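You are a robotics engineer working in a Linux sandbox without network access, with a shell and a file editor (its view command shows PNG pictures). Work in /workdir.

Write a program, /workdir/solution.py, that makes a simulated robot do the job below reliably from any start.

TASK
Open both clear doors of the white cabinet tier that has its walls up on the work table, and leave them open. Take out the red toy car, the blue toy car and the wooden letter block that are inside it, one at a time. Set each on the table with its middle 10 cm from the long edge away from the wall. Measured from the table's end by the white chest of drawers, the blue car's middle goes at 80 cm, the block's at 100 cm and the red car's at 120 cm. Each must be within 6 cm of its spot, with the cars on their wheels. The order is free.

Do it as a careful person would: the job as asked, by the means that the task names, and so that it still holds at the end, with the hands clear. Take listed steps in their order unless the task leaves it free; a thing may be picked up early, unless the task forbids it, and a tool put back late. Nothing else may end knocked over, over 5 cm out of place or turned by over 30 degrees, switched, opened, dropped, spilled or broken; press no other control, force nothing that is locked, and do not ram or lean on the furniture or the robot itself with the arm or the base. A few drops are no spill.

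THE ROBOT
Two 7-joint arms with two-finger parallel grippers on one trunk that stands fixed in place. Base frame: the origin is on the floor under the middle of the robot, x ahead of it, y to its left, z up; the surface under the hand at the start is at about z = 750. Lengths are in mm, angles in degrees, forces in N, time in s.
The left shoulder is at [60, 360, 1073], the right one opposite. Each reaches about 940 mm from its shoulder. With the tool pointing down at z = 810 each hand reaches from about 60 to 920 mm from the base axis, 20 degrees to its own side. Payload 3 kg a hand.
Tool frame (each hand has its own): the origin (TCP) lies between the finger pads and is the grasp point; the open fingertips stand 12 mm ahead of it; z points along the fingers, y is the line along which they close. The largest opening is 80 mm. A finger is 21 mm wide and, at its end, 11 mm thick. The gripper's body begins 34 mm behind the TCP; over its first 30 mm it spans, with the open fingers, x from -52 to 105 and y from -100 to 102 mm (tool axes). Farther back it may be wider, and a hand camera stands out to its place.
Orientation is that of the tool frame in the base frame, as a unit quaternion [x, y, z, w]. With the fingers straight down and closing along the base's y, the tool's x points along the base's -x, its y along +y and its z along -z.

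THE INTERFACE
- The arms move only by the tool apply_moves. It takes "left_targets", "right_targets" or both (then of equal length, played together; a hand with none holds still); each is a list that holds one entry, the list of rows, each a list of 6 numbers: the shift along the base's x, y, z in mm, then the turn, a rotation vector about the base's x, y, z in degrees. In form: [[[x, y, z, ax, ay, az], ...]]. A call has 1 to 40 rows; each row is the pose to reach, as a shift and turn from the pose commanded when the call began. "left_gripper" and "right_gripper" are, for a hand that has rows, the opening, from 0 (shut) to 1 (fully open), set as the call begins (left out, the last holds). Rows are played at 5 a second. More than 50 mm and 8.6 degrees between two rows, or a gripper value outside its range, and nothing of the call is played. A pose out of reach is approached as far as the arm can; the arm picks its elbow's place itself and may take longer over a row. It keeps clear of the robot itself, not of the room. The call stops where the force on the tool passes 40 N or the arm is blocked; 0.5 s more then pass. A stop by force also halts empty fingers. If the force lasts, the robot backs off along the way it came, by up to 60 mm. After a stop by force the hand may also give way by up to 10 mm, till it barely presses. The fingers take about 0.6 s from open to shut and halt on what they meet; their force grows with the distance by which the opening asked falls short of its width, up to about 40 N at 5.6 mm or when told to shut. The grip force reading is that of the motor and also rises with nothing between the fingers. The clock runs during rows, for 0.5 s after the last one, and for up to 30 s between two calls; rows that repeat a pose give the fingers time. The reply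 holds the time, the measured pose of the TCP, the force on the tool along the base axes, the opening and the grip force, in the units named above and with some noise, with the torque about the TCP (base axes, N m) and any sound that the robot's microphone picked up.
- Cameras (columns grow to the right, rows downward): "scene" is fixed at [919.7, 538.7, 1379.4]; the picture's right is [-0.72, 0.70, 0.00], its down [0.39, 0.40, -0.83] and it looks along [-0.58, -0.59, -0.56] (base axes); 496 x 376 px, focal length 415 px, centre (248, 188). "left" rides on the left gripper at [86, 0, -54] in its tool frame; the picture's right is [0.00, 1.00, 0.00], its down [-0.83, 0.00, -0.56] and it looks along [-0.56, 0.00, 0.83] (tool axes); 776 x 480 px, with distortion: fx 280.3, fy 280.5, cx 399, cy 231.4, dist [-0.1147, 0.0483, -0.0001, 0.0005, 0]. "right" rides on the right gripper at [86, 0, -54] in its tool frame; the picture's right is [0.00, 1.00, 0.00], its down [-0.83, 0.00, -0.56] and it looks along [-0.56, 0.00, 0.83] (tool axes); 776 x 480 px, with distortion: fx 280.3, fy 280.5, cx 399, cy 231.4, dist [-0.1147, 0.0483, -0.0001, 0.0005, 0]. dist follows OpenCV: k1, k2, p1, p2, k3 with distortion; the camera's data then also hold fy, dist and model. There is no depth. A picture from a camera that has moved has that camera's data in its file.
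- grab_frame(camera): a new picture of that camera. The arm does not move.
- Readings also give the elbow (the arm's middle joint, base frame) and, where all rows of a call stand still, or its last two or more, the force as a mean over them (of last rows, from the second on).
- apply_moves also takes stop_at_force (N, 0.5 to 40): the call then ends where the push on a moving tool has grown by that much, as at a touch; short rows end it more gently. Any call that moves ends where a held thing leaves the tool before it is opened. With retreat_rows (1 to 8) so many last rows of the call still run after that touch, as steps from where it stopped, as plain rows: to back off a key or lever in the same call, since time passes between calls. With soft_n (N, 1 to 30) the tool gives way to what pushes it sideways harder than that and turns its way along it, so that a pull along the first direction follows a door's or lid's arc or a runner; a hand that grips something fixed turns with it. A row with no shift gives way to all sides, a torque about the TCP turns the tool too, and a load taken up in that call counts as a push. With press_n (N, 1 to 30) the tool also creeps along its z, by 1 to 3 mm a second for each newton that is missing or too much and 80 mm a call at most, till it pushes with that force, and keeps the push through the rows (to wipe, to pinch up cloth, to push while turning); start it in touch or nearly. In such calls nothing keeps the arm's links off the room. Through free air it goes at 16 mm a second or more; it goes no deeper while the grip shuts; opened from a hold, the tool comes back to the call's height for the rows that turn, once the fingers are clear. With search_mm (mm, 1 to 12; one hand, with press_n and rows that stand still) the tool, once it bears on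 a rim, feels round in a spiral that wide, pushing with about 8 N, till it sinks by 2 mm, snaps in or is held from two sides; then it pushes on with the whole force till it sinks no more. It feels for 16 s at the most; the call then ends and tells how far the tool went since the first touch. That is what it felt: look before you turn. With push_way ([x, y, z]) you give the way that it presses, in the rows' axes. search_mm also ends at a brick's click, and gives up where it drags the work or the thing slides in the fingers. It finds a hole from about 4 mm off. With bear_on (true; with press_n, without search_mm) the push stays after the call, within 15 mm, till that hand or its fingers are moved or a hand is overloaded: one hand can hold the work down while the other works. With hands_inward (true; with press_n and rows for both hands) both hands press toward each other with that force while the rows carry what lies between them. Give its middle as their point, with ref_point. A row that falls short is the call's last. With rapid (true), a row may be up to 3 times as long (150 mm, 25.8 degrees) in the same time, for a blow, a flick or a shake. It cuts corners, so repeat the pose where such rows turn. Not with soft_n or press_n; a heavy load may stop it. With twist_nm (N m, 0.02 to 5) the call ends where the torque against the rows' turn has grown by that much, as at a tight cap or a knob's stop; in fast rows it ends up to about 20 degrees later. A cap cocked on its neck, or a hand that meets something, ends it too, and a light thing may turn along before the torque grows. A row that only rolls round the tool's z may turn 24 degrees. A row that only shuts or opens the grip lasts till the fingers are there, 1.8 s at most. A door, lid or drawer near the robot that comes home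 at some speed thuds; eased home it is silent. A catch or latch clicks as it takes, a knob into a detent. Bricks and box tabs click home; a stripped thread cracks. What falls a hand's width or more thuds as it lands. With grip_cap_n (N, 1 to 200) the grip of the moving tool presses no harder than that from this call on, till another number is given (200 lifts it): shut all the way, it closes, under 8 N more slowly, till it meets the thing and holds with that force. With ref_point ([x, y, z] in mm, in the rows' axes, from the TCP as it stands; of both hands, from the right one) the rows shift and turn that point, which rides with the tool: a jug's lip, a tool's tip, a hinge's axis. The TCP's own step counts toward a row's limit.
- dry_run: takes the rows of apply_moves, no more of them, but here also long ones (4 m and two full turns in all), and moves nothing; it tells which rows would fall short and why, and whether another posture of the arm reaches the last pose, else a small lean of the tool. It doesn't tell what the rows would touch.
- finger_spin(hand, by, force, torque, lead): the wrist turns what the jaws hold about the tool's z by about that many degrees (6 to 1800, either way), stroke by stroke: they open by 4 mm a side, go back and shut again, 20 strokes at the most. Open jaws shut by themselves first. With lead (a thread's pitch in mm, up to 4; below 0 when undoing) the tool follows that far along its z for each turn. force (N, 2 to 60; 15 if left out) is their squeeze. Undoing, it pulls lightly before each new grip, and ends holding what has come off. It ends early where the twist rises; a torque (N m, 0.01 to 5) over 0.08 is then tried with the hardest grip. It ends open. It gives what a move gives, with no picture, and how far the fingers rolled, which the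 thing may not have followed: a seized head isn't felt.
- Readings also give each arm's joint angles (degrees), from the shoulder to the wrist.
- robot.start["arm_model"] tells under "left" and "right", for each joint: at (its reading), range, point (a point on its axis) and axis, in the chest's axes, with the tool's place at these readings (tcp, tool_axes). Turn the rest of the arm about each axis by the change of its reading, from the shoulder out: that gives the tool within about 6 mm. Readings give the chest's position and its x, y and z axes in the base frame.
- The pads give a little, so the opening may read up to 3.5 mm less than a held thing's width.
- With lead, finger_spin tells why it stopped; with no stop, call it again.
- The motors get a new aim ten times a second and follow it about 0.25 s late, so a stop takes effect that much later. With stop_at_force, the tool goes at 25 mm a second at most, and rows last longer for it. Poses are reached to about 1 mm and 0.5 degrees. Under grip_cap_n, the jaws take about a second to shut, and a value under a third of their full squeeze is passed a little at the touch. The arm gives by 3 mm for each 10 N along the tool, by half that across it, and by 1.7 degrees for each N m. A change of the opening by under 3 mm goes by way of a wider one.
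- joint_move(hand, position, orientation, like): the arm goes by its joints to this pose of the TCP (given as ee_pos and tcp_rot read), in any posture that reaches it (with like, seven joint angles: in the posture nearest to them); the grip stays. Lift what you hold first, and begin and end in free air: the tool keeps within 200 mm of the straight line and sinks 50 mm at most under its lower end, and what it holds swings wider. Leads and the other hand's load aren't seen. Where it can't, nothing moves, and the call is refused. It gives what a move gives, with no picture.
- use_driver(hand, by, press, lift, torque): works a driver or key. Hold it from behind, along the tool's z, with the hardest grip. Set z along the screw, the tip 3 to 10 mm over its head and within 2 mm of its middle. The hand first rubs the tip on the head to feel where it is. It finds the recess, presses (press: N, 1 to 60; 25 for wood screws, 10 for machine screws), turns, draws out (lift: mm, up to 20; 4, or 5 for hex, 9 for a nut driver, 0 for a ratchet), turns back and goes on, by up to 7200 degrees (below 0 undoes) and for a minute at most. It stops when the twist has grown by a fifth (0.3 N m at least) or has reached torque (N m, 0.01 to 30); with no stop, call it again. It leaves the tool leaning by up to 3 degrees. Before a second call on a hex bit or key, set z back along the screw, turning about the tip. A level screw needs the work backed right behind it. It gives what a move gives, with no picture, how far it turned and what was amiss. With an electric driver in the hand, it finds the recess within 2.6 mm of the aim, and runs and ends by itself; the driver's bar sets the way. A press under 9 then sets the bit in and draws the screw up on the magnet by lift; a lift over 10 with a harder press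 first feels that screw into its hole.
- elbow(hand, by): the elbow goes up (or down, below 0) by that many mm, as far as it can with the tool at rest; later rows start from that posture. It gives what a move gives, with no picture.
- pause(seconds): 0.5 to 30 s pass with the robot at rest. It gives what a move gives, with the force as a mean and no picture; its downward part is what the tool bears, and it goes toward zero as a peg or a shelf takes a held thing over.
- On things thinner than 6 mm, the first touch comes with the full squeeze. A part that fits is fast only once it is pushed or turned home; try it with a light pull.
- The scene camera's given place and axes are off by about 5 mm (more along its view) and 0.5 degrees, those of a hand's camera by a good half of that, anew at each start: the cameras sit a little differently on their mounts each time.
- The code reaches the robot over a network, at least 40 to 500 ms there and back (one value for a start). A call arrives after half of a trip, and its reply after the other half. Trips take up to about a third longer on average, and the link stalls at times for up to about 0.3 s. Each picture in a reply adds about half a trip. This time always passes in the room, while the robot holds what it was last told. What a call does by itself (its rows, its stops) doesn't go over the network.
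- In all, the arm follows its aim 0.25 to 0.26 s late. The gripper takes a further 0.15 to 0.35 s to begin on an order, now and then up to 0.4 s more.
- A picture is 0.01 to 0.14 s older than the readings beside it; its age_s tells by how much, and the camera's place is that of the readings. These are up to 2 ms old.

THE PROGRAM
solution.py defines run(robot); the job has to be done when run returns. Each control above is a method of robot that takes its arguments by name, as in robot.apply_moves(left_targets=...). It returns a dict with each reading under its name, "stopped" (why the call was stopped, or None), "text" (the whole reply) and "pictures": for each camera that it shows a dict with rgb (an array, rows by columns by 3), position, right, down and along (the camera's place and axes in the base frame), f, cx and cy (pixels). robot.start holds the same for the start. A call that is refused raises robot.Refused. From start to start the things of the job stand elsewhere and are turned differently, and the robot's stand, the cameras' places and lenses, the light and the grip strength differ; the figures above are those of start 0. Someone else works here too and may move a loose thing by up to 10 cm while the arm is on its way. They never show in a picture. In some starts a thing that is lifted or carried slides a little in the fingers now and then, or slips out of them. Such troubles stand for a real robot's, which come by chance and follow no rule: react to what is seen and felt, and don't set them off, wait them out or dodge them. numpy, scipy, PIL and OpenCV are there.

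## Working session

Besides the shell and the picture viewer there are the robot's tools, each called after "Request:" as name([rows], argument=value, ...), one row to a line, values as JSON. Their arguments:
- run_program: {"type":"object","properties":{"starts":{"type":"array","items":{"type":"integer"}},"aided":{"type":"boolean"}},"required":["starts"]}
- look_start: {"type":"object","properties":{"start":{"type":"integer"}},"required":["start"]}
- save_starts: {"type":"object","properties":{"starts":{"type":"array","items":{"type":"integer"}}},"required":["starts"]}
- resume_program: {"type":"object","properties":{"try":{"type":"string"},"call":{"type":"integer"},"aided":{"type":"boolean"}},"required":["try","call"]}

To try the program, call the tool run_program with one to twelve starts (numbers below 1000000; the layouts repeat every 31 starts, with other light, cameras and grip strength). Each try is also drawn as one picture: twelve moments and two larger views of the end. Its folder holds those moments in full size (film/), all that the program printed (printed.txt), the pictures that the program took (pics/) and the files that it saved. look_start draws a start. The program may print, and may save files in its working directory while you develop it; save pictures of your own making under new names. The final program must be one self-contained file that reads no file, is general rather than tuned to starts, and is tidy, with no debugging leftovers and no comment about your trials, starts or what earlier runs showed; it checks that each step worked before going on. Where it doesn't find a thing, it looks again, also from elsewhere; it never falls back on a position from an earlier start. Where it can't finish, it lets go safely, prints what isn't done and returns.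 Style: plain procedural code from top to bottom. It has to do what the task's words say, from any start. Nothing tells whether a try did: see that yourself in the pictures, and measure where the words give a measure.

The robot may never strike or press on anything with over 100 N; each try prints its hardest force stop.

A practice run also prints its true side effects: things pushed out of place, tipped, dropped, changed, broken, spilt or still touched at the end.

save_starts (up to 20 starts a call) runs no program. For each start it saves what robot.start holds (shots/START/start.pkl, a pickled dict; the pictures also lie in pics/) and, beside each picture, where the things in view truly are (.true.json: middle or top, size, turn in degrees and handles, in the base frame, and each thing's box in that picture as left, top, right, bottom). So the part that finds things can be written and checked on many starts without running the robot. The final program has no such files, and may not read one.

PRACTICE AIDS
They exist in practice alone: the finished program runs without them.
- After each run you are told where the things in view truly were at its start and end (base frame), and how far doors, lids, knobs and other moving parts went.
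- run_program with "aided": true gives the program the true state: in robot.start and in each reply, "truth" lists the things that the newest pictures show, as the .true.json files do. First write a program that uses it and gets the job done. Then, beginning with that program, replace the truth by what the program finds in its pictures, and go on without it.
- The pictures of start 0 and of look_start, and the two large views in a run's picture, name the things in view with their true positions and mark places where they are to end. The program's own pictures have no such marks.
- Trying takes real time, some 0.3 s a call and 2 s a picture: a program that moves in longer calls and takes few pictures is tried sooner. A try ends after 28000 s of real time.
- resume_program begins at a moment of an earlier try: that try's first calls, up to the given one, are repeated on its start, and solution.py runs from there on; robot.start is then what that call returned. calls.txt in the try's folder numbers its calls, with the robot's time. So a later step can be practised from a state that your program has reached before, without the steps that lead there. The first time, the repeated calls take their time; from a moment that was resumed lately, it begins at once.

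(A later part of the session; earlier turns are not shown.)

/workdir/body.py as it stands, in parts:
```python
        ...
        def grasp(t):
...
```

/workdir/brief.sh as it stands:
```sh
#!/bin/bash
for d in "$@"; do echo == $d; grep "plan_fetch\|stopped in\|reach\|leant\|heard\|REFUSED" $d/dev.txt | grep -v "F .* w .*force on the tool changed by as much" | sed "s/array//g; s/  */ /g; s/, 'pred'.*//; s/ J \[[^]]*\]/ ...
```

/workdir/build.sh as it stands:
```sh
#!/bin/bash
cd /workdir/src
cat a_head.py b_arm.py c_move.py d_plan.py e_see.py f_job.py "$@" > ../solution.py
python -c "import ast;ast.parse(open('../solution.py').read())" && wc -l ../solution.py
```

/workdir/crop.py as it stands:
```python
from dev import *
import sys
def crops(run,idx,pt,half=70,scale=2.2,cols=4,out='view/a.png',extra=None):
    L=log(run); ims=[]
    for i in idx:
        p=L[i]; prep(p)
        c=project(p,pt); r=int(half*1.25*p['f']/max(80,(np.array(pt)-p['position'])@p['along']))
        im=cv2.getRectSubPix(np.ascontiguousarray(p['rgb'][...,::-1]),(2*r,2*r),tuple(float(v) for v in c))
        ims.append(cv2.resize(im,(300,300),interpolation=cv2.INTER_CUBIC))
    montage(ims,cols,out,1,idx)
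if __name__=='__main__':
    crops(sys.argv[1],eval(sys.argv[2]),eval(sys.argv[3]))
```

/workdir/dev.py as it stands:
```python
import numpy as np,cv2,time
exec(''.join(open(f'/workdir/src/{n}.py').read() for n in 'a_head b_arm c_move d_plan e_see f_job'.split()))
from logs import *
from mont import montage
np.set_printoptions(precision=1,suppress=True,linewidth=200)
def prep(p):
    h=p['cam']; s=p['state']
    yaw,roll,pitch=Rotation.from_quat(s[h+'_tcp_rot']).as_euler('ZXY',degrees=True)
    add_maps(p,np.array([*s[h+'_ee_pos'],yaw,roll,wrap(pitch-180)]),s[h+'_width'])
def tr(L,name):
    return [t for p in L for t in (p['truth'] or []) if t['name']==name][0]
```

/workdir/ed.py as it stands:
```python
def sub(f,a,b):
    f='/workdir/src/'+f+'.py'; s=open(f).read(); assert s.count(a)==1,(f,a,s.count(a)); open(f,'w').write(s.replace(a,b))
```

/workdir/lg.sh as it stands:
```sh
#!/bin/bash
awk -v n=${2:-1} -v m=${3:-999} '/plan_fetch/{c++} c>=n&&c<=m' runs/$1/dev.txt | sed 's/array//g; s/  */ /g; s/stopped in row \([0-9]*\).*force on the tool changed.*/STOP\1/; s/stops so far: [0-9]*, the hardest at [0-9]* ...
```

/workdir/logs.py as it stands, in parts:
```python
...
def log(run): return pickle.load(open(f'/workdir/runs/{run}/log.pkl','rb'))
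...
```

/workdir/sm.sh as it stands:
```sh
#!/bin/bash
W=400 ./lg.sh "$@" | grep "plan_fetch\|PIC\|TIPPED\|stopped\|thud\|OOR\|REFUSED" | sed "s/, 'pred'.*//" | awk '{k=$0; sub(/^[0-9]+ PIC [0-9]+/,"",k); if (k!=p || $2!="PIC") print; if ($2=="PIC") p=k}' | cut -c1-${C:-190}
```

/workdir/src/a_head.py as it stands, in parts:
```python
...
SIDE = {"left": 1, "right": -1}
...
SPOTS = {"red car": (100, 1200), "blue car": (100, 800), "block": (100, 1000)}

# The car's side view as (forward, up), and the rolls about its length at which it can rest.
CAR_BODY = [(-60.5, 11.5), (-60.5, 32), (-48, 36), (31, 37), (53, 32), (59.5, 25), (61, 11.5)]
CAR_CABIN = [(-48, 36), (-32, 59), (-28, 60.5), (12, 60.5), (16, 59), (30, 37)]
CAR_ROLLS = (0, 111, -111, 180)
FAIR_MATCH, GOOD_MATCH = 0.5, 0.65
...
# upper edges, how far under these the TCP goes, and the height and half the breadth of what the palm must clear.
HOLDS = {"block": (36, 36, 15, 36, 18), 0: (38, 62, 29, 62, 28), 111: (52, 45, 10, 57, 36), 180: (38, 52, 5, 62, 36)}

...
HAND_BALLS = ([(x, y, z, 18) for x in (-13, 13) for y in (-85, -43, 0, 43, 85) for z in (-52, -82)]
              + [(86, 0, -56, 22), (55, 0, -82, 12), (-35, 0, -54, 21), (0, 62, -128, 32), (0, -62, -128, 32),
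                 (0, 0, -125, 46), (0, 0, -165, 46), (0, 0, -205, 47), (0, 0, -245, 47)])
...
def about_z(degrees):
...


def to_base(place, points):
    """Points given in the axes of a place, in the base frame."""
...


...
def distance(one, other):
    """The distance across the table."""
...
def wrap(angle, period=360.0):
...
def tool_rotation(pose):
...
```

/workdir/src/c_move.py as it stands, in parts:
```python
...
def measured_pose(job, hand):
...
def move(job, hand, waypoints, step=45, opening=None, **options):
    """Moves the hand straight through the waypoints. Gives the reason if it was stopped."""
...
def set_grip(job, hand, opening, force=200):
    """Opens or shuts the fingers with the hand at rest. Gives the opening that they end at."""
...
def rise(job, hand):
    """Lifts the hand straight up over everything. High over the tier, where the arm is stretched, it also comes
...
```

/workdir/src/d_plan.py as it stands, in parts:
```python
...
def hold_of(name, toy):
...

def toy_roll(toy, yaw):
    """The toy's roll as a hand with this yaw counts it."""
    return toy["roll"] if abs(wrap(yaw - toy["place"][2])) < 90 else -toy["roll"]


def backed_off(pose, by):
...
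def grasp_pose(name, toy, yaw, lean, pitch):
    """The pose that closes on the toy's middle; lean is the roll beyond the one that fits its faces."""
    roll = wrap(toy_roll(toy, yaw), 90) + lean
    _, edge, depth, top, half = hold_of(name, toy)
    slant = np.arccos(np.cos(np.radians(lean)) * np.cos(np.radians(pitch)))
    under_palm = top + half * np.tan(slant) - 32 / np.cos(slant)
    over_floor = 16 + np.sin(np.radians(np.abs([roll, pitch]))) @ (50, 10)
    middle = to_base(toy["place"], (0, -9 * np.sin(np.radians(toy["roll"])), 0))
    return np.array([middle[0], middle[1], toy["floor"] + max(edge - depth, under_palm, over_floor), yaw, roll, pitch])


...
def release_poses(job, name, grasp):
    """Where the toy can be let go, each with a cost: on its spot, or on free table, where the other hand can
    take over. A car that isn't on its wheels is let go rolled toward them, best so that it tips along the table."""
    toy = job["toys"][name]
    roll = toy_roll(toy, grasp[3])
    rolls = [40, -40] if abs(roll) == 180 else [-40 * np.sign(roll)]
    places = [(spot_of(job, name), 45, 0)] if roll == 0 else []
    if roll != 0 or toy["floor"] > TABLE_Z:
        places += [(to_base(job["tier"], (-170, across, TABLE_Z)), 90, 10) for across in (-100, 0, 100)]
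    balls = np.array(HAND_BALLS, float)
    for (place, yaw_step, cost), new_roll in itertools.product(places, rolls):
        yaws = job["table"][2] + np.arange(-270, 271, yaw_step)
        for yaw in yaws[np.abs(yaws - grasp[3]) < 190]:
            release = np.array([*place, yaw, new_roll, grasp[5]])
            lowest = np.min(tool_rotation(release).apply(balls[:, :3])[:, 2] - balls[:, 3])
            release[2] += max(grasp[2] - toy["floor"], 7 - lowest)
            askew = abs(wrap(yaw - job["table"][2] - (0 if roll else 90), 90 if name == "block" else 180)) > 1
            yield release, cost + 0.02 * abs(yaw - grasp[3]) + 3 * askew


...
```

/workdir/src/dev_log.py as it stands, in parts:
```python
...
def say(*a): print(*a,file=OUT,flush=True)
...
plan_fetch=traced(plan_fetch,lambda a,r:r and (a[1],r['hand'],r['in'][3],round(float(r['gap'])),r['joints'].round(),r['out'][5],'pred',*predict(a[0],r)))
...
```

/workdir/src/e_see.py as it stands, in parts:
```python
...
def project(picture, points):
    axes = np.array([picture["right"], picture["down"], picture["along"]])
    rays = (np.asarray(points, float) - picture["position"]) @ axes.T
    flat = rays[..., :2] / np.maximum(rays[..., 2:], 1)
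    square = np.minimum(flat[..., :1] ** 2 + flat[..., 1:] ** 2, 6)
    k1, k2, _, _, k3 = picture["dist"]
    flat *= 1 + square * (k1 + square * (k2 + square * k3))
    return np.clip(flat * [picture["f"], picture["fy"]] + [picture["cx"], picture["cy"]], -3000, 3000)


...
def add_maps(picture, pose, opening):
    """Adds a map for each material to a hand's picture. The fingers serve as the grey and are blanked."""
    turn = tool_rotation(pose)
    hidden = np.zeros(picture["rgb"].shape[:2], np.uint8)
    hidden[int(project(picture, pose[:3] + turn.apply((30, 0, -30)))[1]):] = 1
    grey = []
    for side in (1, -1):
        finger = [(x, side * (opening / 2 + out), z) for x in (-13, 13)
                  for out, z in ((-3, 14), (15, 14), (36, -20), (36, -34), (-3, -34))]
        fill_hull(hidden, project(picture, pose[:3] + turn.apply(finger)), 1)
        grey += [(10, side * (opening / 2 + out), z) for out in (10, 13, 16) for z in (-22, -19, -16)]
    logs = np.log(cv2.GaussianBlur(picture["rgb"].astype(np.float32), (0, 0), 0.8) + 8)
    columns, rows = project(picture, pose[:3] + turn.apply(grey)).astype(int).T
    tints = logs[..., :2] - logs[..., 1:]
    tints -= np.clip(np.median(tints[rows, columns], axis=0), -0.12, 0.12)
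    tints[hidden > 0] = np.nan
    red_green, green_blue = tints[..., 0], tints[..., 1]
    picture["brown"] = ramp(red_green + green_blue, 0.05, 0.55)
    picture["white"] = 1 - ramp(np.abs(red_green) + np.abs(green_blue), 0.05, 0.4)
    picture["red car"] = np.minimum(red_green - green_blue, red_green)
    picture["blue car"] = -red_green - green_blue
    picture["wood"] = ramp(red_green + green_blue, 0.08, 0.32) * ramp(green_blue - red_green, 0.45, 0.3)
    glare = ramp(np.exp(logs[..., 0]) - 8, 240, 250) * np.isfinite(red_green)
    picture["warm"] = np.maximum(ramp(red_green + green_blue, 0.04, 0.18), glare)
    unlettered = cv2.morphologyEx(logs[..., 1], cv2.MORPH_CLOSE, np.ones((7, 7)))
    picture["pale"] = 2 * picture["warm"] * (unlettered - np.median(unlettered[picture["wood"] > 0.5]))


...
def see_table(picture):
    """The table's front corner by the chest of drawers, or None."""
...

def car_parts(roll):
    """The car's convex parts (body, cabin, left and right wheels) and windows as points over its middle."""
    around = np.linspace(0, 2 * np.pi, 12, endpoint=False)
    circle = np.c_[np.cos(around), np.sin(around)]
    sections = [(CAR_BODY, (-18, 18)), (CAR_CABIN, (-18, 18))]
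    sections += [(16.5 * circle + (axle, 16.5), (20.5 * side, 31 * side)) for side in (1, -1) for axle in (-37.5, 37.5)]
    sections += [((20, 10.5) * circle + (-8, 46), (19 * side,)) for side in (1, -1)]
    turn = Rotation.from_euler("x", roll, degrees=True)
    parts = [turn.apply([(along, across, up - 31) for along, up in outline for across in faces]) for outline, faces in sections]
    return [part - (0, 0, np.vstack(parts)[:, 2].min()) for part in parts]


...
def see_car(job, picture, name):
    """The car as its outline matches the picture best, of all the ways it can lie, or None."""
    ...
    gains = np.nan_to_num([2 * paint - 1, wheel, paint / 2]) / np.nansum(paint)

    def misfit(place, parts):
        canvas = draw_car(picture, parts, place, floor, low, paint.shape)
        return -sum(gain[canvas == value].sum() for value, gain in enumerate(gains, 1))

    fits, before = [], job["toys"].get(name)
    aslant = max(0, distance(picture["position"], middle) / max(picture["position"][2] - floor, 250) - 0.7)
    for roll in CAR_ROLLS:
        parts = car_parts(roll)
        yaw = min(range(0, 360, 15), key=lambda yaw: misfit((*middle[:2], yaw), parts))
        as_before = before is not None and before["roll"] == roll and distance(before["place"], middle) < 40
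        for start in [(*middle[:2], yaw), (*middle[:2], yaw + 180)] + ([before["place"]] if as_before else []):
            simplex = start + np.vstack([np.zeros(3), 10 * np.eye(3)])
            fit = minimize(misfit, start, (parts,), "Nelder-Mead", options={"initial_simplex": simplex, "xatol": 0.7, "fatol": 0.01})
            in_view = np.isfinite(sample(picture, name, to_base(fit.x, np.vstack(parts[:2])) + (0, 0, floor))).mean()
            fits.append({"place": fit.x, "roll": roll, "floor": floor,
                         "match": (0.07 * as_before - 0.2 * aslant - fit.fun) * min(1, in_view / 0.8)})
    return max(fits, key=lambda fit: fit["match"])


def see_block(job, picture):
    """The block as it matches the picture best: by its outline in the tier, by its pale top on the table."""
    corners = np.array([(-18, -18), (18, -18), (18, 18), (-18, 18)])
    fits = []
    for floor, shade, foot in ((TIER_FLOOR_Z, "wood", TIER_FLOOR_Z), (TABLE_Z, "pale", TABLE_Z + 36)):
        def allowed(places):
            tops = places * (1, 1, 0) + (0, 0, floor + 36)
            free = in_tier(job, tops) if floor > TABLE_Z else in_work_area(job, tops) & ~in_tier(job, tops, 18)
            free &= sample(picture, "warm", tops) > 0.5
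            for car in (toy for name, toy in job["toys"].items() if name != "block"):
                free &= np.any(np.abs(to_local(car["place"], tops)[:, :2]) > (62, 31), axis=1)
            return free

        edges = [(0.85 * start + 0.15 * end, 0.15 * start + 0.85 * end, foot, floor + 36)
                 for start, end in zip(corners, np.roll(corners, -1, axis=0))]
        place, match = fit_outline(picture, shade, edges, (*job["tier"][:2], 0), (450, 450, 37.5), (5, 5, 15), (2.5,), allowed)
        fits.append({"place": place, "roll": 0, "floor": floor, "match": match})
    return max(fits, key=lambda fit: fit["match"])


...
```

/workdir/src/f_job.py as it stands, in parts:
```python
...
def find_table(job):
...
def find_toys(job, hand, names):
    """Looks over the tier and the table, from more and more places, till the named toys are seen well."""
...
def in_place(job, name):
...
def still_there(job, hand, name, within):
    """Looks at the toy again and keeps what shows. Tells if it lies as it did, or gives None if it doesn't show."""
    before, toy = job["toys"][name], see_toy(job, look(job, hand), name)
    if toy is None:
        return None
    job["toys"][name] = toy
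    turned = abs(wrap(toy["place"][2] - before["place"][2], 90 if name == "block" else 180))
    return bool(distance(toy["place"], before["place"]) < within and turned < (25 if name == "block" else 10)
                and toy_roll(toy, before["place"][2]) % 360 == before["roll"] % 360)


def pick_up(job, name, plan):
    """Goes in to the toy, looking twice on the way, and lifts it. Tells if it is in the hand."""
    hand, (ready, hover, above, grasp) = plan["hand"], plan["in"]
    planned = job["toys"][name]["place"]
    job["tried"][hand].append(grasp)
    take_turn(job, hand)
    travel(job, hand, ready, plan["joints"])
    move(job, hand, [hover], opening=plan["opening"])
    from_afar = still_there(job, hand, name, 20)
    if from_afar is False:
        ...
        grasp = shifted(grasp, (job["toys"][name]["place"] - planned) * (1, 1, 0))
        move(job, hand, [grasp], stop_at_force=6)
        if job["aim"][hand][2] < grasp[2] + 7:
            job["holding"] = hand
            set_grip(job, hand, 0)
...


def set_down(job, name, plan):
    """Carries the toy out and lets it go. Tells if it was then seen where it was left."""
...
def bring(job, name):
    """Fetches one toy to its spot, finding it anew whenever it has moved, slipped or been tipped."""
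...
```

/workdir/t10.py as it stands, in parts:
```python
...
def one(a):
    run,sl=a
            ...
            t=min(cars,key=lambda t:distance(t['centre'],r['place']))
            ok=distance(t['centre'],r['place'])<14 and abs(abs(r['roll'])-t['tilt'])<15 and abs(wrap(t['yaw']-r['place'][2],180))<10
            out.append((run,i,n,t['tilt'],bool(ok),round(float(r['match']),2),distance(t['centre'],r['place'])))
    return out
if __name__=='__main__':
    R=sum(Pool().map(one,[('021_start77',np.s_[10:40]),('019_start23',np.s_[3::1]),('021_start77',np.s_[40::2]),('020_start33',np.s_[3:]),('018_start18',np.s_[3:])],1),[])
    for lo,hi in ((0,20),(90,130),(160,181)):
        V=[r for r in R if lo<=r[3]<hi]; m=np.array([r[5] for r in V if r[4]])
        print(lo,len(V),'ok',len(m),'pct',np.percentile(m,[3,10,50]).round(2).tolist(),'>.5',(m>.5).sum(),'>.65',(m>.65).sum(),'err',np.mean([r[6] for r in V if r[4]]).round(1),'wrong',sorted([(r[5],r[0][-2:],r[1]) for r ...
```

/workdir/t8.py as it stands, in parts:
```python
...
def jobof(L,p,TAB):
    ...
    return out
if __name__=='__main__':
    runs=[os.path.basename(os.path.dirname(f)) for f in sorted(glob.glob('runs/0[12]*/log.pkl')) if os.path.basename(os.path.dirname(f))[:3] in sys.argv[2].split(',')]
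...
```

Request:
run_program(starts=[23], aided=true)

```text
start 23: the program ran to its end; ended at 473 s after 208 calls; force stops 0; side effects: none; picture: runs/022_start23/film.png
truly, at the start (base frame, mm): base tier left door middle [634.0, 125.0, 871.0], turned to 0.0 degrees (shut 0.0, open 150.0); base tier right door middle [634.0, -93.0, 871.0], turned to 0.0 degrees (shut 0.0, open 150.0); toy car middle [815.0, 126.0, 794.0], turned -90.0 degrees; work table front strip top [355.0, 0.0, 750.0], turned -90.0 degrees; toy car middle [815.0, -94.0, 794.0], turned -90.0 degrees; letter block middle [785.0, 16.0, 781.0], turned -90.0 degrees; base tier front snap bead middle [636.0, 16.0, 967.0], slid to 0.0 (shut 0.0, open 4.0); base tier door frame middle [634.0, 16.0, 846.0], turned to 90.0 degrees (shut 0.0, open 90.0); base tier right side panel middle [835.0, -219.0, 872.0], turned to 90.0 degrees (shut 0.0, open 90.0); rubber mallet middle [565.0, -470.0, 779.0], turned -86.0 degrees; base tier left side panel middle [835.0, 251.0, 872.0], turned to 90.0 degrees (shut 0.0, open 90.0); next tier right door middle [662.0, 477.0, 768.0], turned to -0.0 degrees (shut 0.0, open 150.0); next tier right side panel middle [760.0, 444.0, 779.0], turned to -0.0 degrees (shut 0.0, open 90.0)
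truly, at the end (base frame, mm): base tier left door middle [634.0, 125.0, 871.0], turned to 0.0 degrees (shut 0.0, open 150.0); base tier right door middle [634.0, -93.0, 871.0], turned to 0.0 degrees (shut 0.0, open 150.0); toy car middle [331.0, 197.0, 781.0], turned 90.0 degrees; work table front strip top [355.0, 0.0, 750.0], turned -90.0 degrees; toy car middle [815.0, -94.0, 794.0], turned -90.0 degrees; letter block middle [785.0, 16.0, 781.0], turned -90.0 degrees; base tier front snap bead middle [636.0, 16.0, 967.0], slid to 0.0 (shut 0.0, open 4.0); next tier door frame middle [637.0, 586.0, 768.0], turned to -0.0 degrees (shut 0.0, open 90.0); next tier left door middle [662.0, 695.0, 768.0], turned to -0.0 degrees (shut 0.0, open 150.0); base tier door frame middle [634.0, 16.0, 846.0], turned to 90.0 degrees (shut 0.0, open 90.0); rolled socks middle [569.0, 902.0, 776.0]
truly, parts that move: base tier left door turns from 0 (shut) to 150 (open) degrees: 0 at the start, 0 to 0 on the way, 0 at the end; base tier right door turns from 0 (shut) to 150 (open) degrees: 0 at the start, 0 to 0 on the way, 0 at the end; base tier front snap bead slides from 0 (shut) to 4 (open) mm: 0 at the start, 0 to 0 on the way, 0 at the end; base tier door frame turns from 0 (shut) to 90 (open) degrees: 90 at the start, 90 to 90 on the way, 90 at the end; base tier right side panel turns from 0 (shut) to 90 (open) degrees: 90 at the start, 90 to 90 on the way, 90 at the end; base tier left side panel turns from 0 (shut) to 90 (open) degrees: 90 at the start, 90 to 90 on the way, 90 at the end; next tier right door turns from 0 (shut) to 150 (open) degrees: -0 at the start, -0 to -0 on the way, -0 at the end; next tier right side panel turns from 0 (shut) to 90 (open) degrees: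 -0 at the start, -0 to -0 on the way, -0 at the end
```

```bash
cd /workdir; C=400 ./sm.sh 022_start23 | sed -E "s/, \('toy', 81.*//; s/, \('let.*//; s/\]\), ([0-9]+), \(\[[^]]*\]\),/]) gap \1 ->/" | cut -c1-170
```

```text
 > plan_fetch ('red car', 'left', ([815.5, 120.9, 797.4, 89.5, 0. , 10. ]) gap 34 -> ([330.9, 199.6, 784.4, -0.1, 0. , 10. ])
15 PIC 4 [('toy', 815, 126, 794, -90.0, 0)
26 PIC 6 [('toy', 327, 200, 781, 180.0, 0)
 > plan_fetch ('red car', 'right', ([328. , 197.9, 784.4, -0.4, 0. , 10. ]) gap 85 -> ([437.8, 61.6, 842. , 0. , 72. , 10. ])
41 PIC 9 [('toy', 494, 77, 781, -120.0, 0)
*** TIPPED None
 > plan_fetch ('red car', 'right', ([498.3, 73.9, 783. , 58.8, 0. , 0. ]) gap 38 -> ([330.9, 199.6, 783. , 89.9, 0. , 0. ])
63 PIC 15 [('toy', 331, 197, 781, -90.0, 0)
 > plan_fetch ('red car', 'right', ([332.9, 200.6, 783. , 90.1, 0. , 0. ]) gap 128 -> ([437.8, -36.8, 842. , 90. , -72. , 0. ])
77 PIC 18 [('toy', 490, -29, 781, -45.0, 0)
*** TIPPED (19, 0)
 > plan_fetch ('red car', 'right', ([493.1, -31.5, 783. , 134.6, 0. , 0. ]) gap 53 -> ([330.9, 199.6, 783. , 89.9, 0. , 0. ])
99 PIC 24 [('toy', 331, 196, 781, -90.0, 0)
 > plan_fetch ('red car', 'right', ([332.8, 199.6, 783. , 90.2, 0. , 0. ]) gap 129 -> ([437.7, -35. , 842. , 90. , -72. , 0. ])
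113 PIC 27 [('toy', 495, -10, 781, -37.0, 0)
*** TIPPED (0, 30)
 > plan_fetch ('red car', 'right', ([498.6, -12.7, 783. , 143. , 0. , 0. ]) gap 44 -> ([330.9, 199.6, 783. , 89.9, 0. , 0. ])
135 PIC 33 [('toy', 330, 194, 781, -90.0, 0)
 > plan_fetch ('red car', 'right', ([331.3, 197.2, 783. , 90.3, 0. , 0. ]) gap 129 -> ([437.5, -33.8, 842. , 90. , -72. , 0. ])
149 PIC 36 [('toy', 488, 13, 781, -10.0, 0)
*** TIPPED (15, 15)
 > plan_fetch ('red car', 'right', ([491.3, 10.9, 783. , -10.2, 0. , 0. ]) gap 87 -> ([330.9, 199.6, 783. , 89.9, 0. , 0. ])
171 PIC 42 [('toy', 331, 195, 781, 90.0, 0)
 > plan_fetch ('red car', 'right', ([332.3, 199.1, 783. , 89.7, 0. , 0. ]) gap 128 -> ([438.2, -38. , 842. , 90. , -72. , 0. ])
185 PIC 45 [('toy', 431, -76, 781, 75.0, 0)
*** TIPPED (10, 22)
 > plan_fetch ('red car', 'right', ([434.2, -78.5, 784.4, 74.8, 0. , 10. ]) gap 90 -> ([330.9, 199.6, 784.4, 89.9, 0. , 10. ])
207 PIC 51 [('toy', 331, 197, 781, 90.0, 0)
```

```bash
cd /workdir && cat > src/dev_tip.py <<'E'

_rp=release_poses; _go=grasp_options
TODO={}; FORCE=[None]
def grasp_options(job,name,variants):
    toy=job['toys'][name]
    if TODO.get(name): variants=[v for v in variants if abs(v[2])>=29.9 and abs(v[1])<12] or variants
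    if FORCE[0] and toy['roll']:
        l,p=FORCE[0]
        v=[(0,a*l,b*p,s,1) for a in(1,-1) for b in (1,-1) for s in (0,50,-50)]
        o=[o for o in _go(job,name,v) if abs(o['in'][3][4])<22 or abs(toy['roll'])==180]
        for x in o: x['merit']=0
        if o: return o
    return _go(job,name,variants)
def release_poses(job,name,grasp):
    if not TODO.get(name): yield from _rp(job,name,grasp); return
    balls=np.array(HAND_BALLS,float)
    for across in (-50,0,50):
        for yaw in (-90,90):
            rel=np.array([*to_base(job['tier'],(-200,across,750)),yaw,0,-88*np.sign(grasp[5])])
            rel[2]+=max(95,7-np.min(tool_rotation(rel).apply(balls[:,:3])[:,2]-balls[:,3]))
            yield rel,0.02*abs(yaw-grasp[3])
def _run(robot):
    job = {"robot": robot, "readings": dict(robot.start), "arms": robot.start["arm_model"], "aim": {}, "table": None, "tier": None, "toys": {}, "open": [], "holding": None,"tried":{'left':[],'right':[]}}
    for hand in SIDE: job["aim"][hand] = measured_pose(job, hand)
    find_table(job); find_toys(job,'left',SPOTS)
    name='red car'
    bring(job,name)
    for force in (None,(17,0),(0,30),(12,12),None):
        TODO[name]=1; plan=plan_fetch(job,name); TODO[name]=0
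        if pick_up(job,name,plan): set_down(job,name,plan)
        job['holding']=None; rise(job,plan['hand']); set_grip(job,plan['hand'],80); say('*** TIPPED',force); find_toys(job,plan['hand'],[name])
        job['tried']={'left':[],'right':[]}; FORCE[0]=force
        bring(job,name); FORCE[0]=None
        if not in_place(job,name): break
E
./build.sh dev_log.py dev_tip.py
```

```text
968 ../solution.py
```

Request:
run_program(starts=[23], aided=true)

```text
start 23: the program ran to its end; ended at 1148 s after 490 calls; force stops 1, the hardest at 40 N; side effects: car tipped; picture: runs/023_start23/film.png
truly, at the start (base frame, mm): base tier left door middle [634.0, 125.0, 871.0], turned to 0.0 degrees (shut 0.0, open 150.0); base tier right door middle [634.0, -93.0, 871.0], turned to 0.0 degrees (shut 0.0, open 150.0); toy car middle [815.0, 126.0, 794.0], turned -90.0 degrees; work table front strip top [355.0, 0.0, 750.0], turned -90.0 degrees; toy car middle [815.0, -94.0, 794.0], turned -90.0 degrees; letter block middle [785.0, 16.0, 781.0], turned -90.0 degrees; base tier front snap bead middle [636.0, 16.0, 967.0], slid to 0.0 (shut 0.0, open 4.0); base tier door frame middle [634.0, 16.0, 846.0], turned to 90.0 degrees (shut 0.0, open 90.0); base tier right side panel middle [835.0, -219.0, 872.0], turned to 90.0 degrees (shut 0.0, open 90.0); rubber mallet middle [565.0, -470.0, 779.0], turned -86.0 degrees; base tier left side panel middle [835.0, 251.0, 872.0], turned to 90.0 degrees (shut 0.0, open 90.0); next tier right door middle [662.0, 477.0, 768.0], turned to -0.0 degrees (shut 0.0, open 150.0); next tier right side panel middle [760.0, 444.0, 779.0], turned to -0.0 degrees (shut 0.0, open 90.0)
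truly, at the end (base frame, mm): base tier left door middle [634.0, 125.0, 871.0], turned to 0.0 degrees (shut 0.0, open 150.0); base tier right door middle [634.0, -93.0, 871.0], turned to 0.0 degrees (shut 0.0, open 150.0); toy car middle [440.0, 81.0, 784.0], turned 92.0 degrees; work table front strip top [355.0, 0.0, 750.0], turned -90.0 degrees; toy car middle [815.0, -94.0, 794.0], turned -90.0 degrees; letter block middle [785.0, 16.0, 781.0], turned -90.0 degrees; base tier front snap bead middle [636.0, 16.0, 967.0], slid to 0.0 (shut 0.0, open 4.0); base tier door frame middle [634.0, 16.0, 846.0], turned to 90.0 degrees (shut 0.0, open 90.0); sponge middle [560.0, -720.0, 766.0]; rubber mallet middle [565.0, -470.0, 779.0], turned -86.0 degrees
truly, parts that move: base tier left door turns from 0 (shut) to 150 (open) degrees: 0 at the start, 0 to 0 on the way, 0 at the end; base tier right door turns from 0 (shut) to 150 (open) degrees: 0 at the start, 0 to 0 on the way, 0 at the end; base tier front snap bead slides from 0 (shut) to 4 (open) mm: 0 at the start, 0 to 0 on the way, 0 at the end; base tier door frame turns from 0 (shut) to 90 (open) degrees: 90 at the start, 90 to 90 on the way, 90 at the end; base tier right side panel turns from 0 (shut) to 90 (open) degrees: 90 at the start, 90 to 90 on the way, 90 at the end; base tier left side panel turns from 0 (shut) to 90 (open) degrees: 90 at the start, 90 to 90 on the way, 90 at the end; next tier right door turns from 0 (shut) to 150 (open) degrees: -0 at the start, -0 to -0 on the way, -0 at the end; next tier right side panel turns from 0 (shut) to 90 (open) degrees: -0 at the start, -0 to -0 on the way, -0 at the end
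```

```bash
cd /workdir; C=400 ./sm.sh 023_start23 | sed -E "s/, \('toy', 81.*//; s/, \('let.*//; s/\]\), ([0-9]+), \(\[[^]]*\]\),/]) gap \1 ->/" | cut -c1-170
```

```text
 > plan_fetch ('red car', 'left', ([815.3, 120.6, 797.4, 89.9, 0. , 10. ]) gap 34 -> ([330.5, 199.6, 784.4, -0.1, 0. , 10. ])
15 PIC 4 [('toy', 815, 126, 794, -90.0, 0)
26 PIC 6 [('toy', 325, 200, 781, 180.0, 0)
 > plan_fetch ('red car', 'right', ([326.1, 198. , 791.2, 179.5, 0. , -30. ]) gap 86 -> ([437.2, 58.5, 845. , -90. , 0. , 88. ])
44 PIC 9 [('toy', 436, 41, 781, 90.0, 180)
*** TIPPED None
 > plan_fetch ('red car', 'right', ([440.7, 37.1, 797. , 89.6, 0. , 0. ]) gap 90 -> ([467.8, -88.4, 797. , -0.1, -40. , 0. ])
69 PIC 15 [('toy', 462, -80, 779, 0.0, 111)
 > plan_fetch ('red car', 'right', ([465.6, -91.6, 785.7, -0.5, 21. , 10. ]) gap 46 -> ([467.8, -83.7, 792.1, -0.1, -40. , 10. ])
90 PIC 20 [('toy', 466, -60, 781, -1.0, 0)
 > plan_fetch ('red car', 'right', ([468.8, -63.4, 784.4, -0.8, 0. , 10. ]) gap 84 -> ([330.5, 199.6, 784.4, 89.9, 0. , 10. ])
108 PIC 25 [('toy', 330, 196, 781, 90.0, 0)
 > plan_fetch ('red car', 'right', ([332.1, 198.7, 791.6, 90.2, 10. , -30. ]) gap 144 -> ([438.4, 63.1, 845. , -90. , 0. , 88. ])
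124 PIC 28 [('toy', 441, 86, 784, 92.0, 150)
*** TIPPED (17, 0)
 > plan_fetch ('red car', 'right', ([447.8, 61.2, 783. , 94.3, 0. , 0. ]) gap 83 -> ([330.5, 199.6, 783. , 89.9, 0. , 0. ])
 > plan_fetch ('red car', 'left', ([445.3, 79.9, 797. , -82.1, -17. , 0. ]) gap 42 -> ([468.3, 9.9, 797. , -0.1, 40. , 0. ])
183 PIC 48 [('toy', 481, -10, 781, -167.0, 90)
 > plan_fetch ('red car', 'left', ([481.7, -4.4, 785. , 10. , -4. , 0. ]) gap 98 -> ([467.7, 6.4, 789.8, -0.1, 40. , 0. ])
206 PIC 54 [('toy', 465, -37, 781, -180.0, 0)
 > plan_fetch ('red car', 'right', ([466.4, -40.6, 784.4, 0.1, 0. , 10. ]) gap 87 -> ([330.5, 199.6, 784.4, 89.9, 0. , 10. ])
225 PIC 59 [('toy', 331, 200, 781, -90.0, 0)
 > plan_fetch ('red car', 'right', ([332.5, 202.6, 791.6, 90.3, 10. , -30. ]) gap 142 -> ([437.7, 61.8, 845. , -90. , 0. , 88. ])
241 PIC 62 [('toy', 445, 25, 781, -90.0, 180)
*** TIPPED (0, 30)
 > plan_fetch ('red car', 'left', ([449.3, 21.7, 797. , -90.2, 0. , 30. ]) gap 81 -> ([ 467.3, -85. , 800.1, -180.1, -40. , 30. ])
267 PIC 68 [('toy', 468, -95, 779, -180.0, 111)
 > plan_fetch ('red car', 'right', ([468.9, -89.5, 790.8, 179.9, 21. , 30. ]) gap 118 -> ([467.7, -88.9, 800.1, 89.9, -40. , 30. ])
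289 PIC 73 [('toy', 443, -92, 781, 85.0, 0)
 > plan_fetch ('red car', 'right', ([445.7, -95.5, 784.4, 84.2, 0. , 10. ]) gap 83 -> ([330.5, 199.6, 784.4, 89.9, 0. , 10. ])
307 PIC 78 [('toy', 330, 198, 781, 90.0, 0)
 > plan_fetch ('red car', 'right', ([331.6, 200.5, 791.6, 90. , 10. , -30. ]) gap 142 -> ([438.2, 58.9, 845. , -90. , 0. , 88. ])
315 760.5 a r [333 202 797] F [0 0 0] w 37.7 J [ 82 37 -20 114 85 30 -95]  stopped in row 1 (right hand): the force on the tool passed its limit at 40 N (the readings are
323 PIC 81 [('toy', 440, 81, 784, 90.0, 150)
*** TIPPED (12, 12)
 > plan_fetch ('red car', 'right', ([446.4, 55.8, 783. , 92.5, 0. , 0. ]) gap 84 -> ([330.5, 199.6, 783. , 89.9, 0. , 0. ])
 > plan_fetch ('red car', 'right', ([446.7, 55. , 788.1, 93. , 0. , 20. ]) gap 86 -> ([330.5, 199.6, 788.1, 89.9, 0. , 20. ])
 > plan_fetch ('red car', 'left', ([447.9, 56.2, 791.2, -84.8, 0. , 30. ]) gap 77 -> ([330.5, 199.6, 791.2, -90.1, 0. , 30. ])
 > plan_fetch ('red car', 'right', ([445.8, 76.8, 783. , 99. , 0. , 0. ]) gap 85 -> ([330.5, 199.6, 783. , 89.9, 0. , 0. ])
 > plan_fetch ('red car', 'left', ([443.8, 81.1, 797. , -83.7, -12. , 12. ]) gap 54 -> ([468.5, -91.1, 797. , -0.1, -40. , 12. ])
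435 PIC 123 [('toy', 440, 81, 784, 91.0, 150)
 > plan_fetch ('red car', 'left', ([441.7, 84.6, 797. , -75. , 12. , 12. ]) gap 106 -> ([468. , -90.2, 797. , -0.1, -40. , 12. ])
 > plan_fetch ('red car', 'right', ([441.8, 84.8, 797. , -74.5, -12. , 12. ]) gap 53 -> ([468. , -90.2, 797. , -0.1, -40. , 12. ])
 > plan_fetch ('red car', 'left', ([443.3, 82.9, 797. , -83.7, -12. , 12. ]) gap 55 -> ([467.4, -85.5, 797. , -0.1, -40. , 12. ])
486 PIC 141 [('toy', 440, 81, 784, 92.0, 150)
```

```bash
cd /workdir && awk '$1>=309 && $1<=317 && $1 ~ /^[0-9]+$/' runs/023_start23/dev.txt | cut -c1-200; echo; W=150 ./lg.sh 023_start23 16 22 | grep -v "see_block\|see_car ('blue" | sed -E "s/, \('toy', 81.*//; s/, \('let.*//;  s/'pred'.*//; s/ J \[[^]]*\]//" | awk '!(/ j [lr] /) && !(/ 10[0-9][0-9]\] F/) && !(/PIC/)' | head -70; python crop.py 023_start23 "[84,85,86,110,111,112,120,121]" "(440,81,784)"
```

```text
309 745.0 j r [ 341  168 1075] F [0 0 0] w 80.2 J [ 92   1 -34 124  38  40 -55]
310 746.5 a r [ 341  167 1025] F [0 0 0] w 69.8 J [ 91   5 -32 126  46  37 -63]
311 PIC 79 [('toy', 330, 198, 781, 90.0, 0), ('toy', 815, -94, 794, -90.0, 0), ('let', 785, 16, 781, -90.0, 0)] [[634.0, 16.0]] [0.0, 0.0]
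312 754.9 a r [341 170 848] F [1 0 0] w 69.8 J [ 83  27 -22 122  79  31 -92]
313 PIC 80 [('toy', 330, 198, 781, 90.0, 0), ('toy', 815, -94, 794, -90.0, 0), ('let', 785, 16, 781, -90.0, 0)] [[634.0, 16.0]] [0.0, 0.0]
314 759.1 a r [333 200 794] F [ 0 -1  0] w 69.8 J [ 82  37 -19 114  86  30 -96] stopped in row 2 (right hand): the force on the tool changed by as much as was asked; the commanded pose now lies on the
315 760.5 a r [333 202 797] F [0 0 0] w 37.7 J [ 82  37 -20 114  85  30 -95] stops so far: 1, the hardest at 40 N stopped in row 1 (right hand): the force on the tool passed its limit at 40 N (the rea
316 762.0 a r [340 170 846] F [-1  0 -2] w 37.7 J [ 82  28 -22 122  80  31 -93] stops so far: 1, the hardest at 40 N
317 762.8 a r [341 168 847] F [ 1  0 -1] w 37.7 J [ 82  27 -22 122  80  31 -93] stops so far: 1, the hardest at 40 N

 > plan_fetch ('red car', 'right', ([446.4, 55.8, 783. , 92.5, 0. , 0. ]), 84, ([ 47., 3., -0., 114., 0., 63., -45.]), ([330.5, 199.6, 783. , 89.9, 0.
 > see_car ('red car', ([443. , 104. , 89.1]), 0, 0.82) 0.3s
 > see_car ('red car', ([448.3, 78.8, 97.7]), 0, 0.63) 0.3s
 > see_car ('red car', ([447.5, 73.2, 82.9]), 0, 0.49) 0.5s
 > see_car ('red car', ([440.6, 88.6, 453.6]), 0, 0.48) 0.4s
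 > see_car ('red car', ([425.5, 78.4, 165.5]), 111, 0.22) 0.4s
 > see_car ('red car', ([446.7, 55. , 93. ]), 0, 0.83) 0.3s
 > plan_fetch ('red car', 'right', ([446.7, 55. , 788.1, 93. , 0. , 20. ]), 86, ([ 54., 15., -1., 96., -13., 84., -37.]), ([330.5, 199.6, 788.1, 89.9,
 > see_car ('red car', ([443. , 90.6, 88.3]), 0, 0.91) 0.4s
 > see_car ('red car', ([448.9, 79.6, 97.8]), 0, 0.63) 0.4s
 > see_car ('red car', ([447.6, 74.6, 442.9]), 0, 0.5) 0.3s
 > see_car ('red car', ([439.2, 90.3, 95.3]), 0, 0.47) 0.4s
 > see_car ('red car', ([426. , 77.7, 164.8]), 111, 0.2) 0.3s
 > see_car ('red car', ([447.9, 56.2, 95.2]), 0, 0.82) 0.4s
 > plan_fetch ('red car', 'left', ([447.9, 56.2, 791.2, -84.8, 0. , 30. ]), 77, ([ 48., 9., -1., 105., -17., 91., -33.]), ([330.5, 199.6, 791.2, -90.1
 > see_car ('red car', ([436. , 83.3, 90. ]), 0, 0.98) 0.3s
 > see_car ('red car', ([445.8, 76.8, 99. ]), 0, 0.72) 0.3s
 > plan_fetch ('red car', 'right', ([445.8, 76.8, 783. , 99. , 0. , 0. ]), 85, ([ 49., 6., -0., 111., 0., 64., -50.]), ([330.5, 199.6, 783. , 89.9, 0.
 > see_car ('red car', ([442.6, 99.6, 86.9]), 0, 0.87) 0.4s
 > see_car ('red car', ([448.6, 78.4, 97.2]), 0, 0.63) 0.4s
 > see_car ('red car', ([448.2, 74.9, 82.4]), 0, 0.5) 0.5s
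 > see_car ('red car', ([440.3, 93. , 94.5]), 0, 0.47) 0.3s
 > see_car ('red car', ([425.9, 78.7, 165.7]), 111, 0.2) 0.3s
 > see_car ('red car', ([443.8, 81.1, 276.3]), 180, 0.82) 0.5s
 > plan_fetch ('red car', 'left', ([443.8, 81.1, 797. , -83.7, -12. , 12. ]), 54, ([ 36., 1., 0., 114., -1., 82., -48.]), ([468.5, -91.1, 797. , -0.1,
 > see_car ('red car', ([434.5, 81.8, 87.2]), 180, 0.99) 0.3s
426 1004.5 a l [449 72 858] F [1 0 0] w 69.9 
 > see_car ('red car', ([436.8, 81. , 267.2]), 180, 0.88) 0.7s
428 1008.7 a l [440 81 808] F [1 0 0] w 69.9  STOP2
429 1009.5 a l [440 81 808] F [0 0 0] w 69.9 
430 1010.8 a l [448 69 861] F [0 0 0] w 69.9 
 > see_car ('red car', ([441.7, 84.6, 285. ]), 180, 0.7) 0.4s
 > plan_fetch ('red car', 'left', ([441.7, 84.6, 797. , -75. , 12. , 12. ]), 106, ([ 44., -10., 0., 130., -18., 66., -22.]), ([468. , -90.2, 797. , -0
 > see_car ('red car', ([437.9, 81.6, 274.6]), 180, 0.97) 0.3s
 > see_car ('red car', ([441.8, 84.8, 285.5]), 180, 0.72) 0.3s
 > plan_fetch ('red car', 'right', ([441.8, 84.8, 797. , -74.5, -12. , 12. ]), 53, ([ 85., 14., -46., 104., 27., 74., 106.]), ([468. , -90.2, 797. , -
 > see_car ('red car', ([438.6, 78. , 269.7]), 180, 0.99) 0.4s
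 > see_car ('red car', ([444.3, 89.1, 286. ]), 180, 0.57) 0.4s
 > see_car ('red car', ([447.9, 74.1, 443.7]), 0, 0.4) 0.4s
 > see_car ('red car', ([439.8, 91.1, 275.7]), 180, 0.5) 0.4s
 > see_car ('red car', ([413. , 74.6, 26.3]), 180, 0.24) 0.3s
 > see_car ('red car', ([443.3, 82.9, 276.3]), 180, 0.89) 0.5s
```

View /workdir/view/a.png

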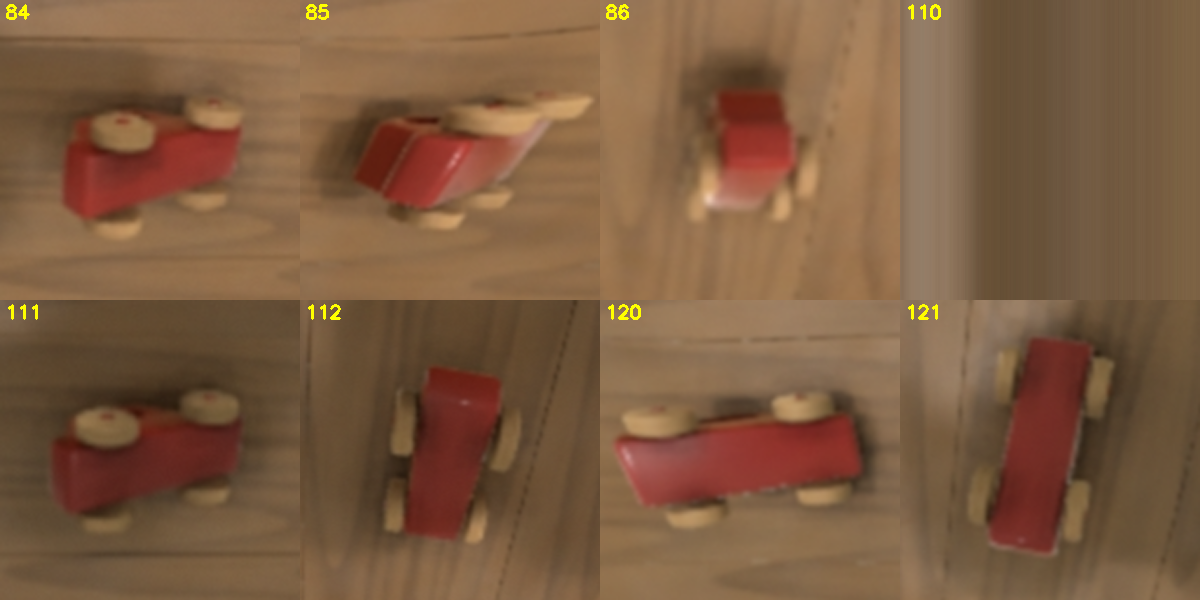

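```bash
cd /workdir && python - <<'E'
from ed import sub
sub('a_head','''# The car's side view as (forward, up), and the rolls about its length at which it can rest.''','''# The car's side view as (forward, up), and the ways it can rest as (roll about its length, dip of its nose).''')
sub('a_head','''CAR_ROLLS = (0, 111, -111, 180)''','''CAR_LIES = [(0, 0), (90, 0), (-90, 0), (111, 0), (-111, 0), (180, 0), (180, 30)]''')
sub('a_head','''HOLDS = {"block": (36, 36, 15, 36, 18), 0: (38, 62, 29, 62, 28), 111: (52, 45, 10, 57, 36), 180: (38, 52, 5, 62, 36)}''',
'''HOLDS = {"block": (36, 36, 15, 36, 18), 0: (38, 62, 29, 62, 19), 90: (52, 50, 10, 62, 36),
         111: (52, 45, 10, 57, 36), 180: (38, 52, 5, 62, 31)}''')
sub('d_plan','''def toy_roll(toy, yaw):
    """The toy's roll as a hand with this yaw counts it."""
    return toy["roll"] if abs(wrap(yaw - toy["place"][2])) < 90 else -toy["roll"]
''','''def lie_of(toy, yaw):
    """The toy's roll and dip as a hand with this yaw counts them."""
    return np.array([toy["roll"], toy["dip"]]) * (1 if abs(wrap(yaw - toy["place"][2])) < 90 else -1)
''')
sub('d_plan','''    """The pose that closes on the toy's middle; lean is the roll beyond the one that fits its faces."""
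    roll = wrap(toy_roll(toy, yaw), 90) + lean
    _, edge, depth, top, half = hold_of(name, toy)
    slant = np.arccos(np.cos(np.radians(lean)) * np.cos(np.radians(pitch)))
    under_palm = top + half * np.tan(slant) - 32 / np.cos(slant)
    over_floor = 16 + np.sin(np.radians(np.abs([roll, pitch]))) @ (50, 10)
    middle = to_base(toy["place"], (0, -9 * np.sin(np.radians(toy["roll"])), 0))
    return np.array([middle[0], middle[1], toy["floor"] + max(edge - depth, under_palm, over_floor), yaw, roll, pitch])
''','''    """The pose that closes on the toy's middle; lean and pitch count from the pose that fits its faces."""
    _, edge, depth, top, half = hold_of(name, toy)
    slant = np.radians(np.abs([lean, pitch]))
    angles = wrap(lie_of(toy, yaw), 90) + (lean, pitch)
    under_palm = top + np.tan(slant) @ (half, 28) - 32 / np.cos(slant).prod()
    over_floor = 16 + np.sin(np.radians(np.abs(angles))) @ (50, 10)
    x, y, _ = to_base(toy["place"], np.sin(np.radians([toy["dip"], toy["roll"], 0])) * (16, -8, 0))
    return np.array([x, y, toy["floor"] + max(edge - depth, under_palm, over_floor), yaw, *angles])
''')
sub('d_plan','''    roll = toy_roll(toy, grasp[3])
''','''    roll = lie_of(toy, grasp[3])[0]
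''')
sub('e_see','''def car_parts(roll):''','''def car_parts(roll, dip):''')
sub('e_see','''    turn = Rotation.from_euler("x", roll, degrees=True)''','''    turn = Rotation.from_euler("xy", (roll, dip), degrees=True)''')
sub('e_see','''    for roll in CAR_ROLLS:
        parts = car_parts(roll)
''','''    for roll, dip in CAR_LIES:
        parts = car_parts(roll, dip)
''')
sub('e_see','''before is not None and before["roll"] == roll and distance(before["place"], middle) < 40''','''before is not None and (before["roll"], before["dip"]) == (roll, dip) and distance(before["place"], middle) < 40''')
sub('e_see','''fits.append({"place": fit.x, "roll": roll, "floor": floor,''','''fits.append({"place": fit.x, "roll": roll, "dip": dip, "floor": floor,''')
sub('e_see','''{"place": place, "roll": 0, "floor": floor, "match": match}''','''{"place": place, "roll": 0, "dip": 0, "floor": floor, "match": match}''')
sub('f_job','''    return bool(distance(toy["place"], before["place"]) < within and turned < (25 if name == "block" else 10)
                and toy_roll(toy, before["place"][2]) % 360 == before["roll"] % 360)
''','''    tipped = wrap(lie_of(toy, before["place"][2]) - (before["roll"], before["dip"])).any()
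    return bool(distance(toy["place"], before["place"]) < within and turned < (25 if name == "block" else 10) and not tipped)
''')
sub('f_job','''        move(job, hand, [grasp], stop_at_force=6)
        if job["aim"][hand][2] < grasp[2] + 7:
''','''        if move(job, hand, [grasp], stop_at_force=6):
            move(job, hand, [backed_off(job["aim"][hand], 3)])
        if job["aim"][hand][2] < grasp[2] + 10:
''')
s=open('t10.py').read()
s=s.replace("abs(abs(r['roll'])-t['tilt'])<15","abs(abs(r['roll'])-r['dip']-t['tilt'])<12").replace("('018_start18',np.s_[3:])]","('018_start18',np.s_[3::2]),('023_start23',np.s_[7:90]),('023_start23',np.s_[90::2])]").replace("((0,20),(90,130),(160,181))","((0,20),(80,100),(100,130),(140,160),(160,181))").replace("(r[5],r[0][-2:],r[1])","(r[5],r[0][1:3],r[1],*r[7:])").replace("distance(t['centre'],r['place'])))","distance(t['centre'],r['place']),r['roll']+r['dip']))")
open('t10.py','w').write(s)
E
export OMP_NUM_THREADS=1; time python t10.py
```

```text
0 297 ok 259 pct [0.44, 0.5, 0.91] >.5 232 >.65 216 err 3.7 wrong [(0.92, '19', 40, 210), (0.91, '23', 79, 210), (0.91, '23', 26, 210), (0.89, '18', 139, 210), (0.88, '23', 54, 210), (0.88, '19', 15, 210), (0.88, '19', 7, 210), (0.87, '21', 86, 180)]
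80 5 ok 5 pct [0.74, 0.75, 0.76] >.5 5 >.65 5 err 4.1 wrong []
100 60 ok 56 pct [0.66, 0.7, 0.79] >.5 55 >.65 54 err 3.7 wrong [(1.09, '21', 17, -90), (0.49, '19', 48, 90), (0.49, '19', 27, 210), (0.47, '19', 23, 90)]
140 70 ok 58 pct [0.56, 0.6, 0.89] >.5 58 >.65 50 err 4.5 wrong [(0.59, '18', 115, 210), (0.55, '18', 91, 210), (0.46, '18', 63, 210)]
160 29 ok 24 pct [0.59, 0.6, 0.92] >.5 24 >.65 20 err 4.1 wrong [(0.9, '23', 62, 0), (0.9, '19', 42, 0), (0.9, '19', 17, 0), (0.89, '18', 133, 210), (0.84, '18', 139, 210)]
real	3m33.037s
user	6m18.834s
sys	0m6.310s
```

```bash
cd /workdir && cat > t11.py <<'E'
import dev
from dev import *
from t8 import jobof
import sys,os
from multiprocessing import Pool
src=open('src/e_see.py').read().replace('    return max(fits, key=lambda fit: fit["match"])\n\n\ndef see_block','    return fits\n\n\ndef see_block')
exec(sys.argv[2] if len(sys.argv)>2 else '')
exec(src,dev.__dict__)
def one(a):
    run,sl=a
    L=log(run); out=[]; prep(L[0]); TAB=see_table(L[0])
    for i in range(len(L))[sl]:
        p=L[i]
        if not p.get('truth'): continue
        dev.prep(p); job=jobof(L,p,TAB); job['toys']={}
        cars=[t for t in p['truth'] if t['name']=='toy car']
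        for n in ('red car','blue car'):
            if n=='blue car' and run[:3] in('019','023'): continue
            F=dev.see_car(job,p,n)
            if F is None or not cars: continue
            r=max(F,key=lambda f:f['match'])
            t=min(cars,key=lambda t:distance(t['centre'],r['place']))
            if distance(t['centre'],r['place'])>45 or r['match']<.5 or t['centre'][2]>800: continue
            best={}
            for f in F: k=abs(f['roll'])-f['dip']; best[k]=max(best.get(k,-9),float(f['match']))
            d=(p['position']-t['centre'])@about_z(t['yaw'])
            out.append((run,i,n,t['tilt'],t['centre'][2],best,d))
    return out
def report(R):
    for tilt in (0,90,111,150,180):
        V=[r for r in R if abs(r[3]-tilt)<6]
        M=[(round(r[5][tilt]-max(v for k,v in r[5].items() if k!=tilt),2),r[0][1:3],r[1],max(r[5],key=r[5].get),np.abs(r[6]).round(-1).astype(int).tolist()) for r in V]
        M.sort(); print(tilt,len(M),'wrong',sum(m[0]<0 for m in M),'pct',np.percentile([m[0] for m in M],[10,25,50]).round(2).tolist(),M[:min(7,sum(m[0]<0 for m in M))])
if __name__=='__main__':
    R=sum(Pool().map(one,[('021_start77',np.s_[10:36]),('019_start23',np.s_[3::1]),('020_start33',np.s_[3:]),('020_start40',np.s_[3:]),('023_start23',np.s_[7:90]),('023_start23',np.s_[110:126])],1),[])
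    pickle.dump(R,open(sys.argv[1],'wb')); report(R)
E
export OMP_NUM_THREADS=1; time python t11.py /tmp/c0.pkl
```

```text
0 118 wrong 14 pct [-0.04, 0.06, 0.17] [(-0.32, '20', 17, 180, [200, 120, 80]), (-0.31, '21', 35, 180, [360, 130, 320]), (-0.27, '20', 17, 180, [210, 120, 80]), (-0.22, '20', 6, 180, [240, 20, 320]), (-0.16, '23', 54, 150, [20, 40, 350]), (-0.13, '20', 27, 111, [200, 130, 60]), (-0.08, '19', 7, 150, [140, 0, 250])]
90 5 wrong 0 pct [0.15, 0.18, 0.19] []
111 31 wrong 1 pct [0.08, 0.21, 0.26] [(-0.54, '21', 17, 90, [60, 0, 150])]
150 31 wrong 0 pct [0.06, 0.12, 0.24] []
180 20 wrong 3 pct [-0.25, 0.02, 0.05] [(-0.25, '19', 17, 0, [80, 0, 130]), (-0.25, '19', 42, 0, [80, 10, 130]), (-0.25, '23', 62, 0, [80, 10, 130])]
real	2m12.801s
user	3m21.919s
sys	0m4.320s
```

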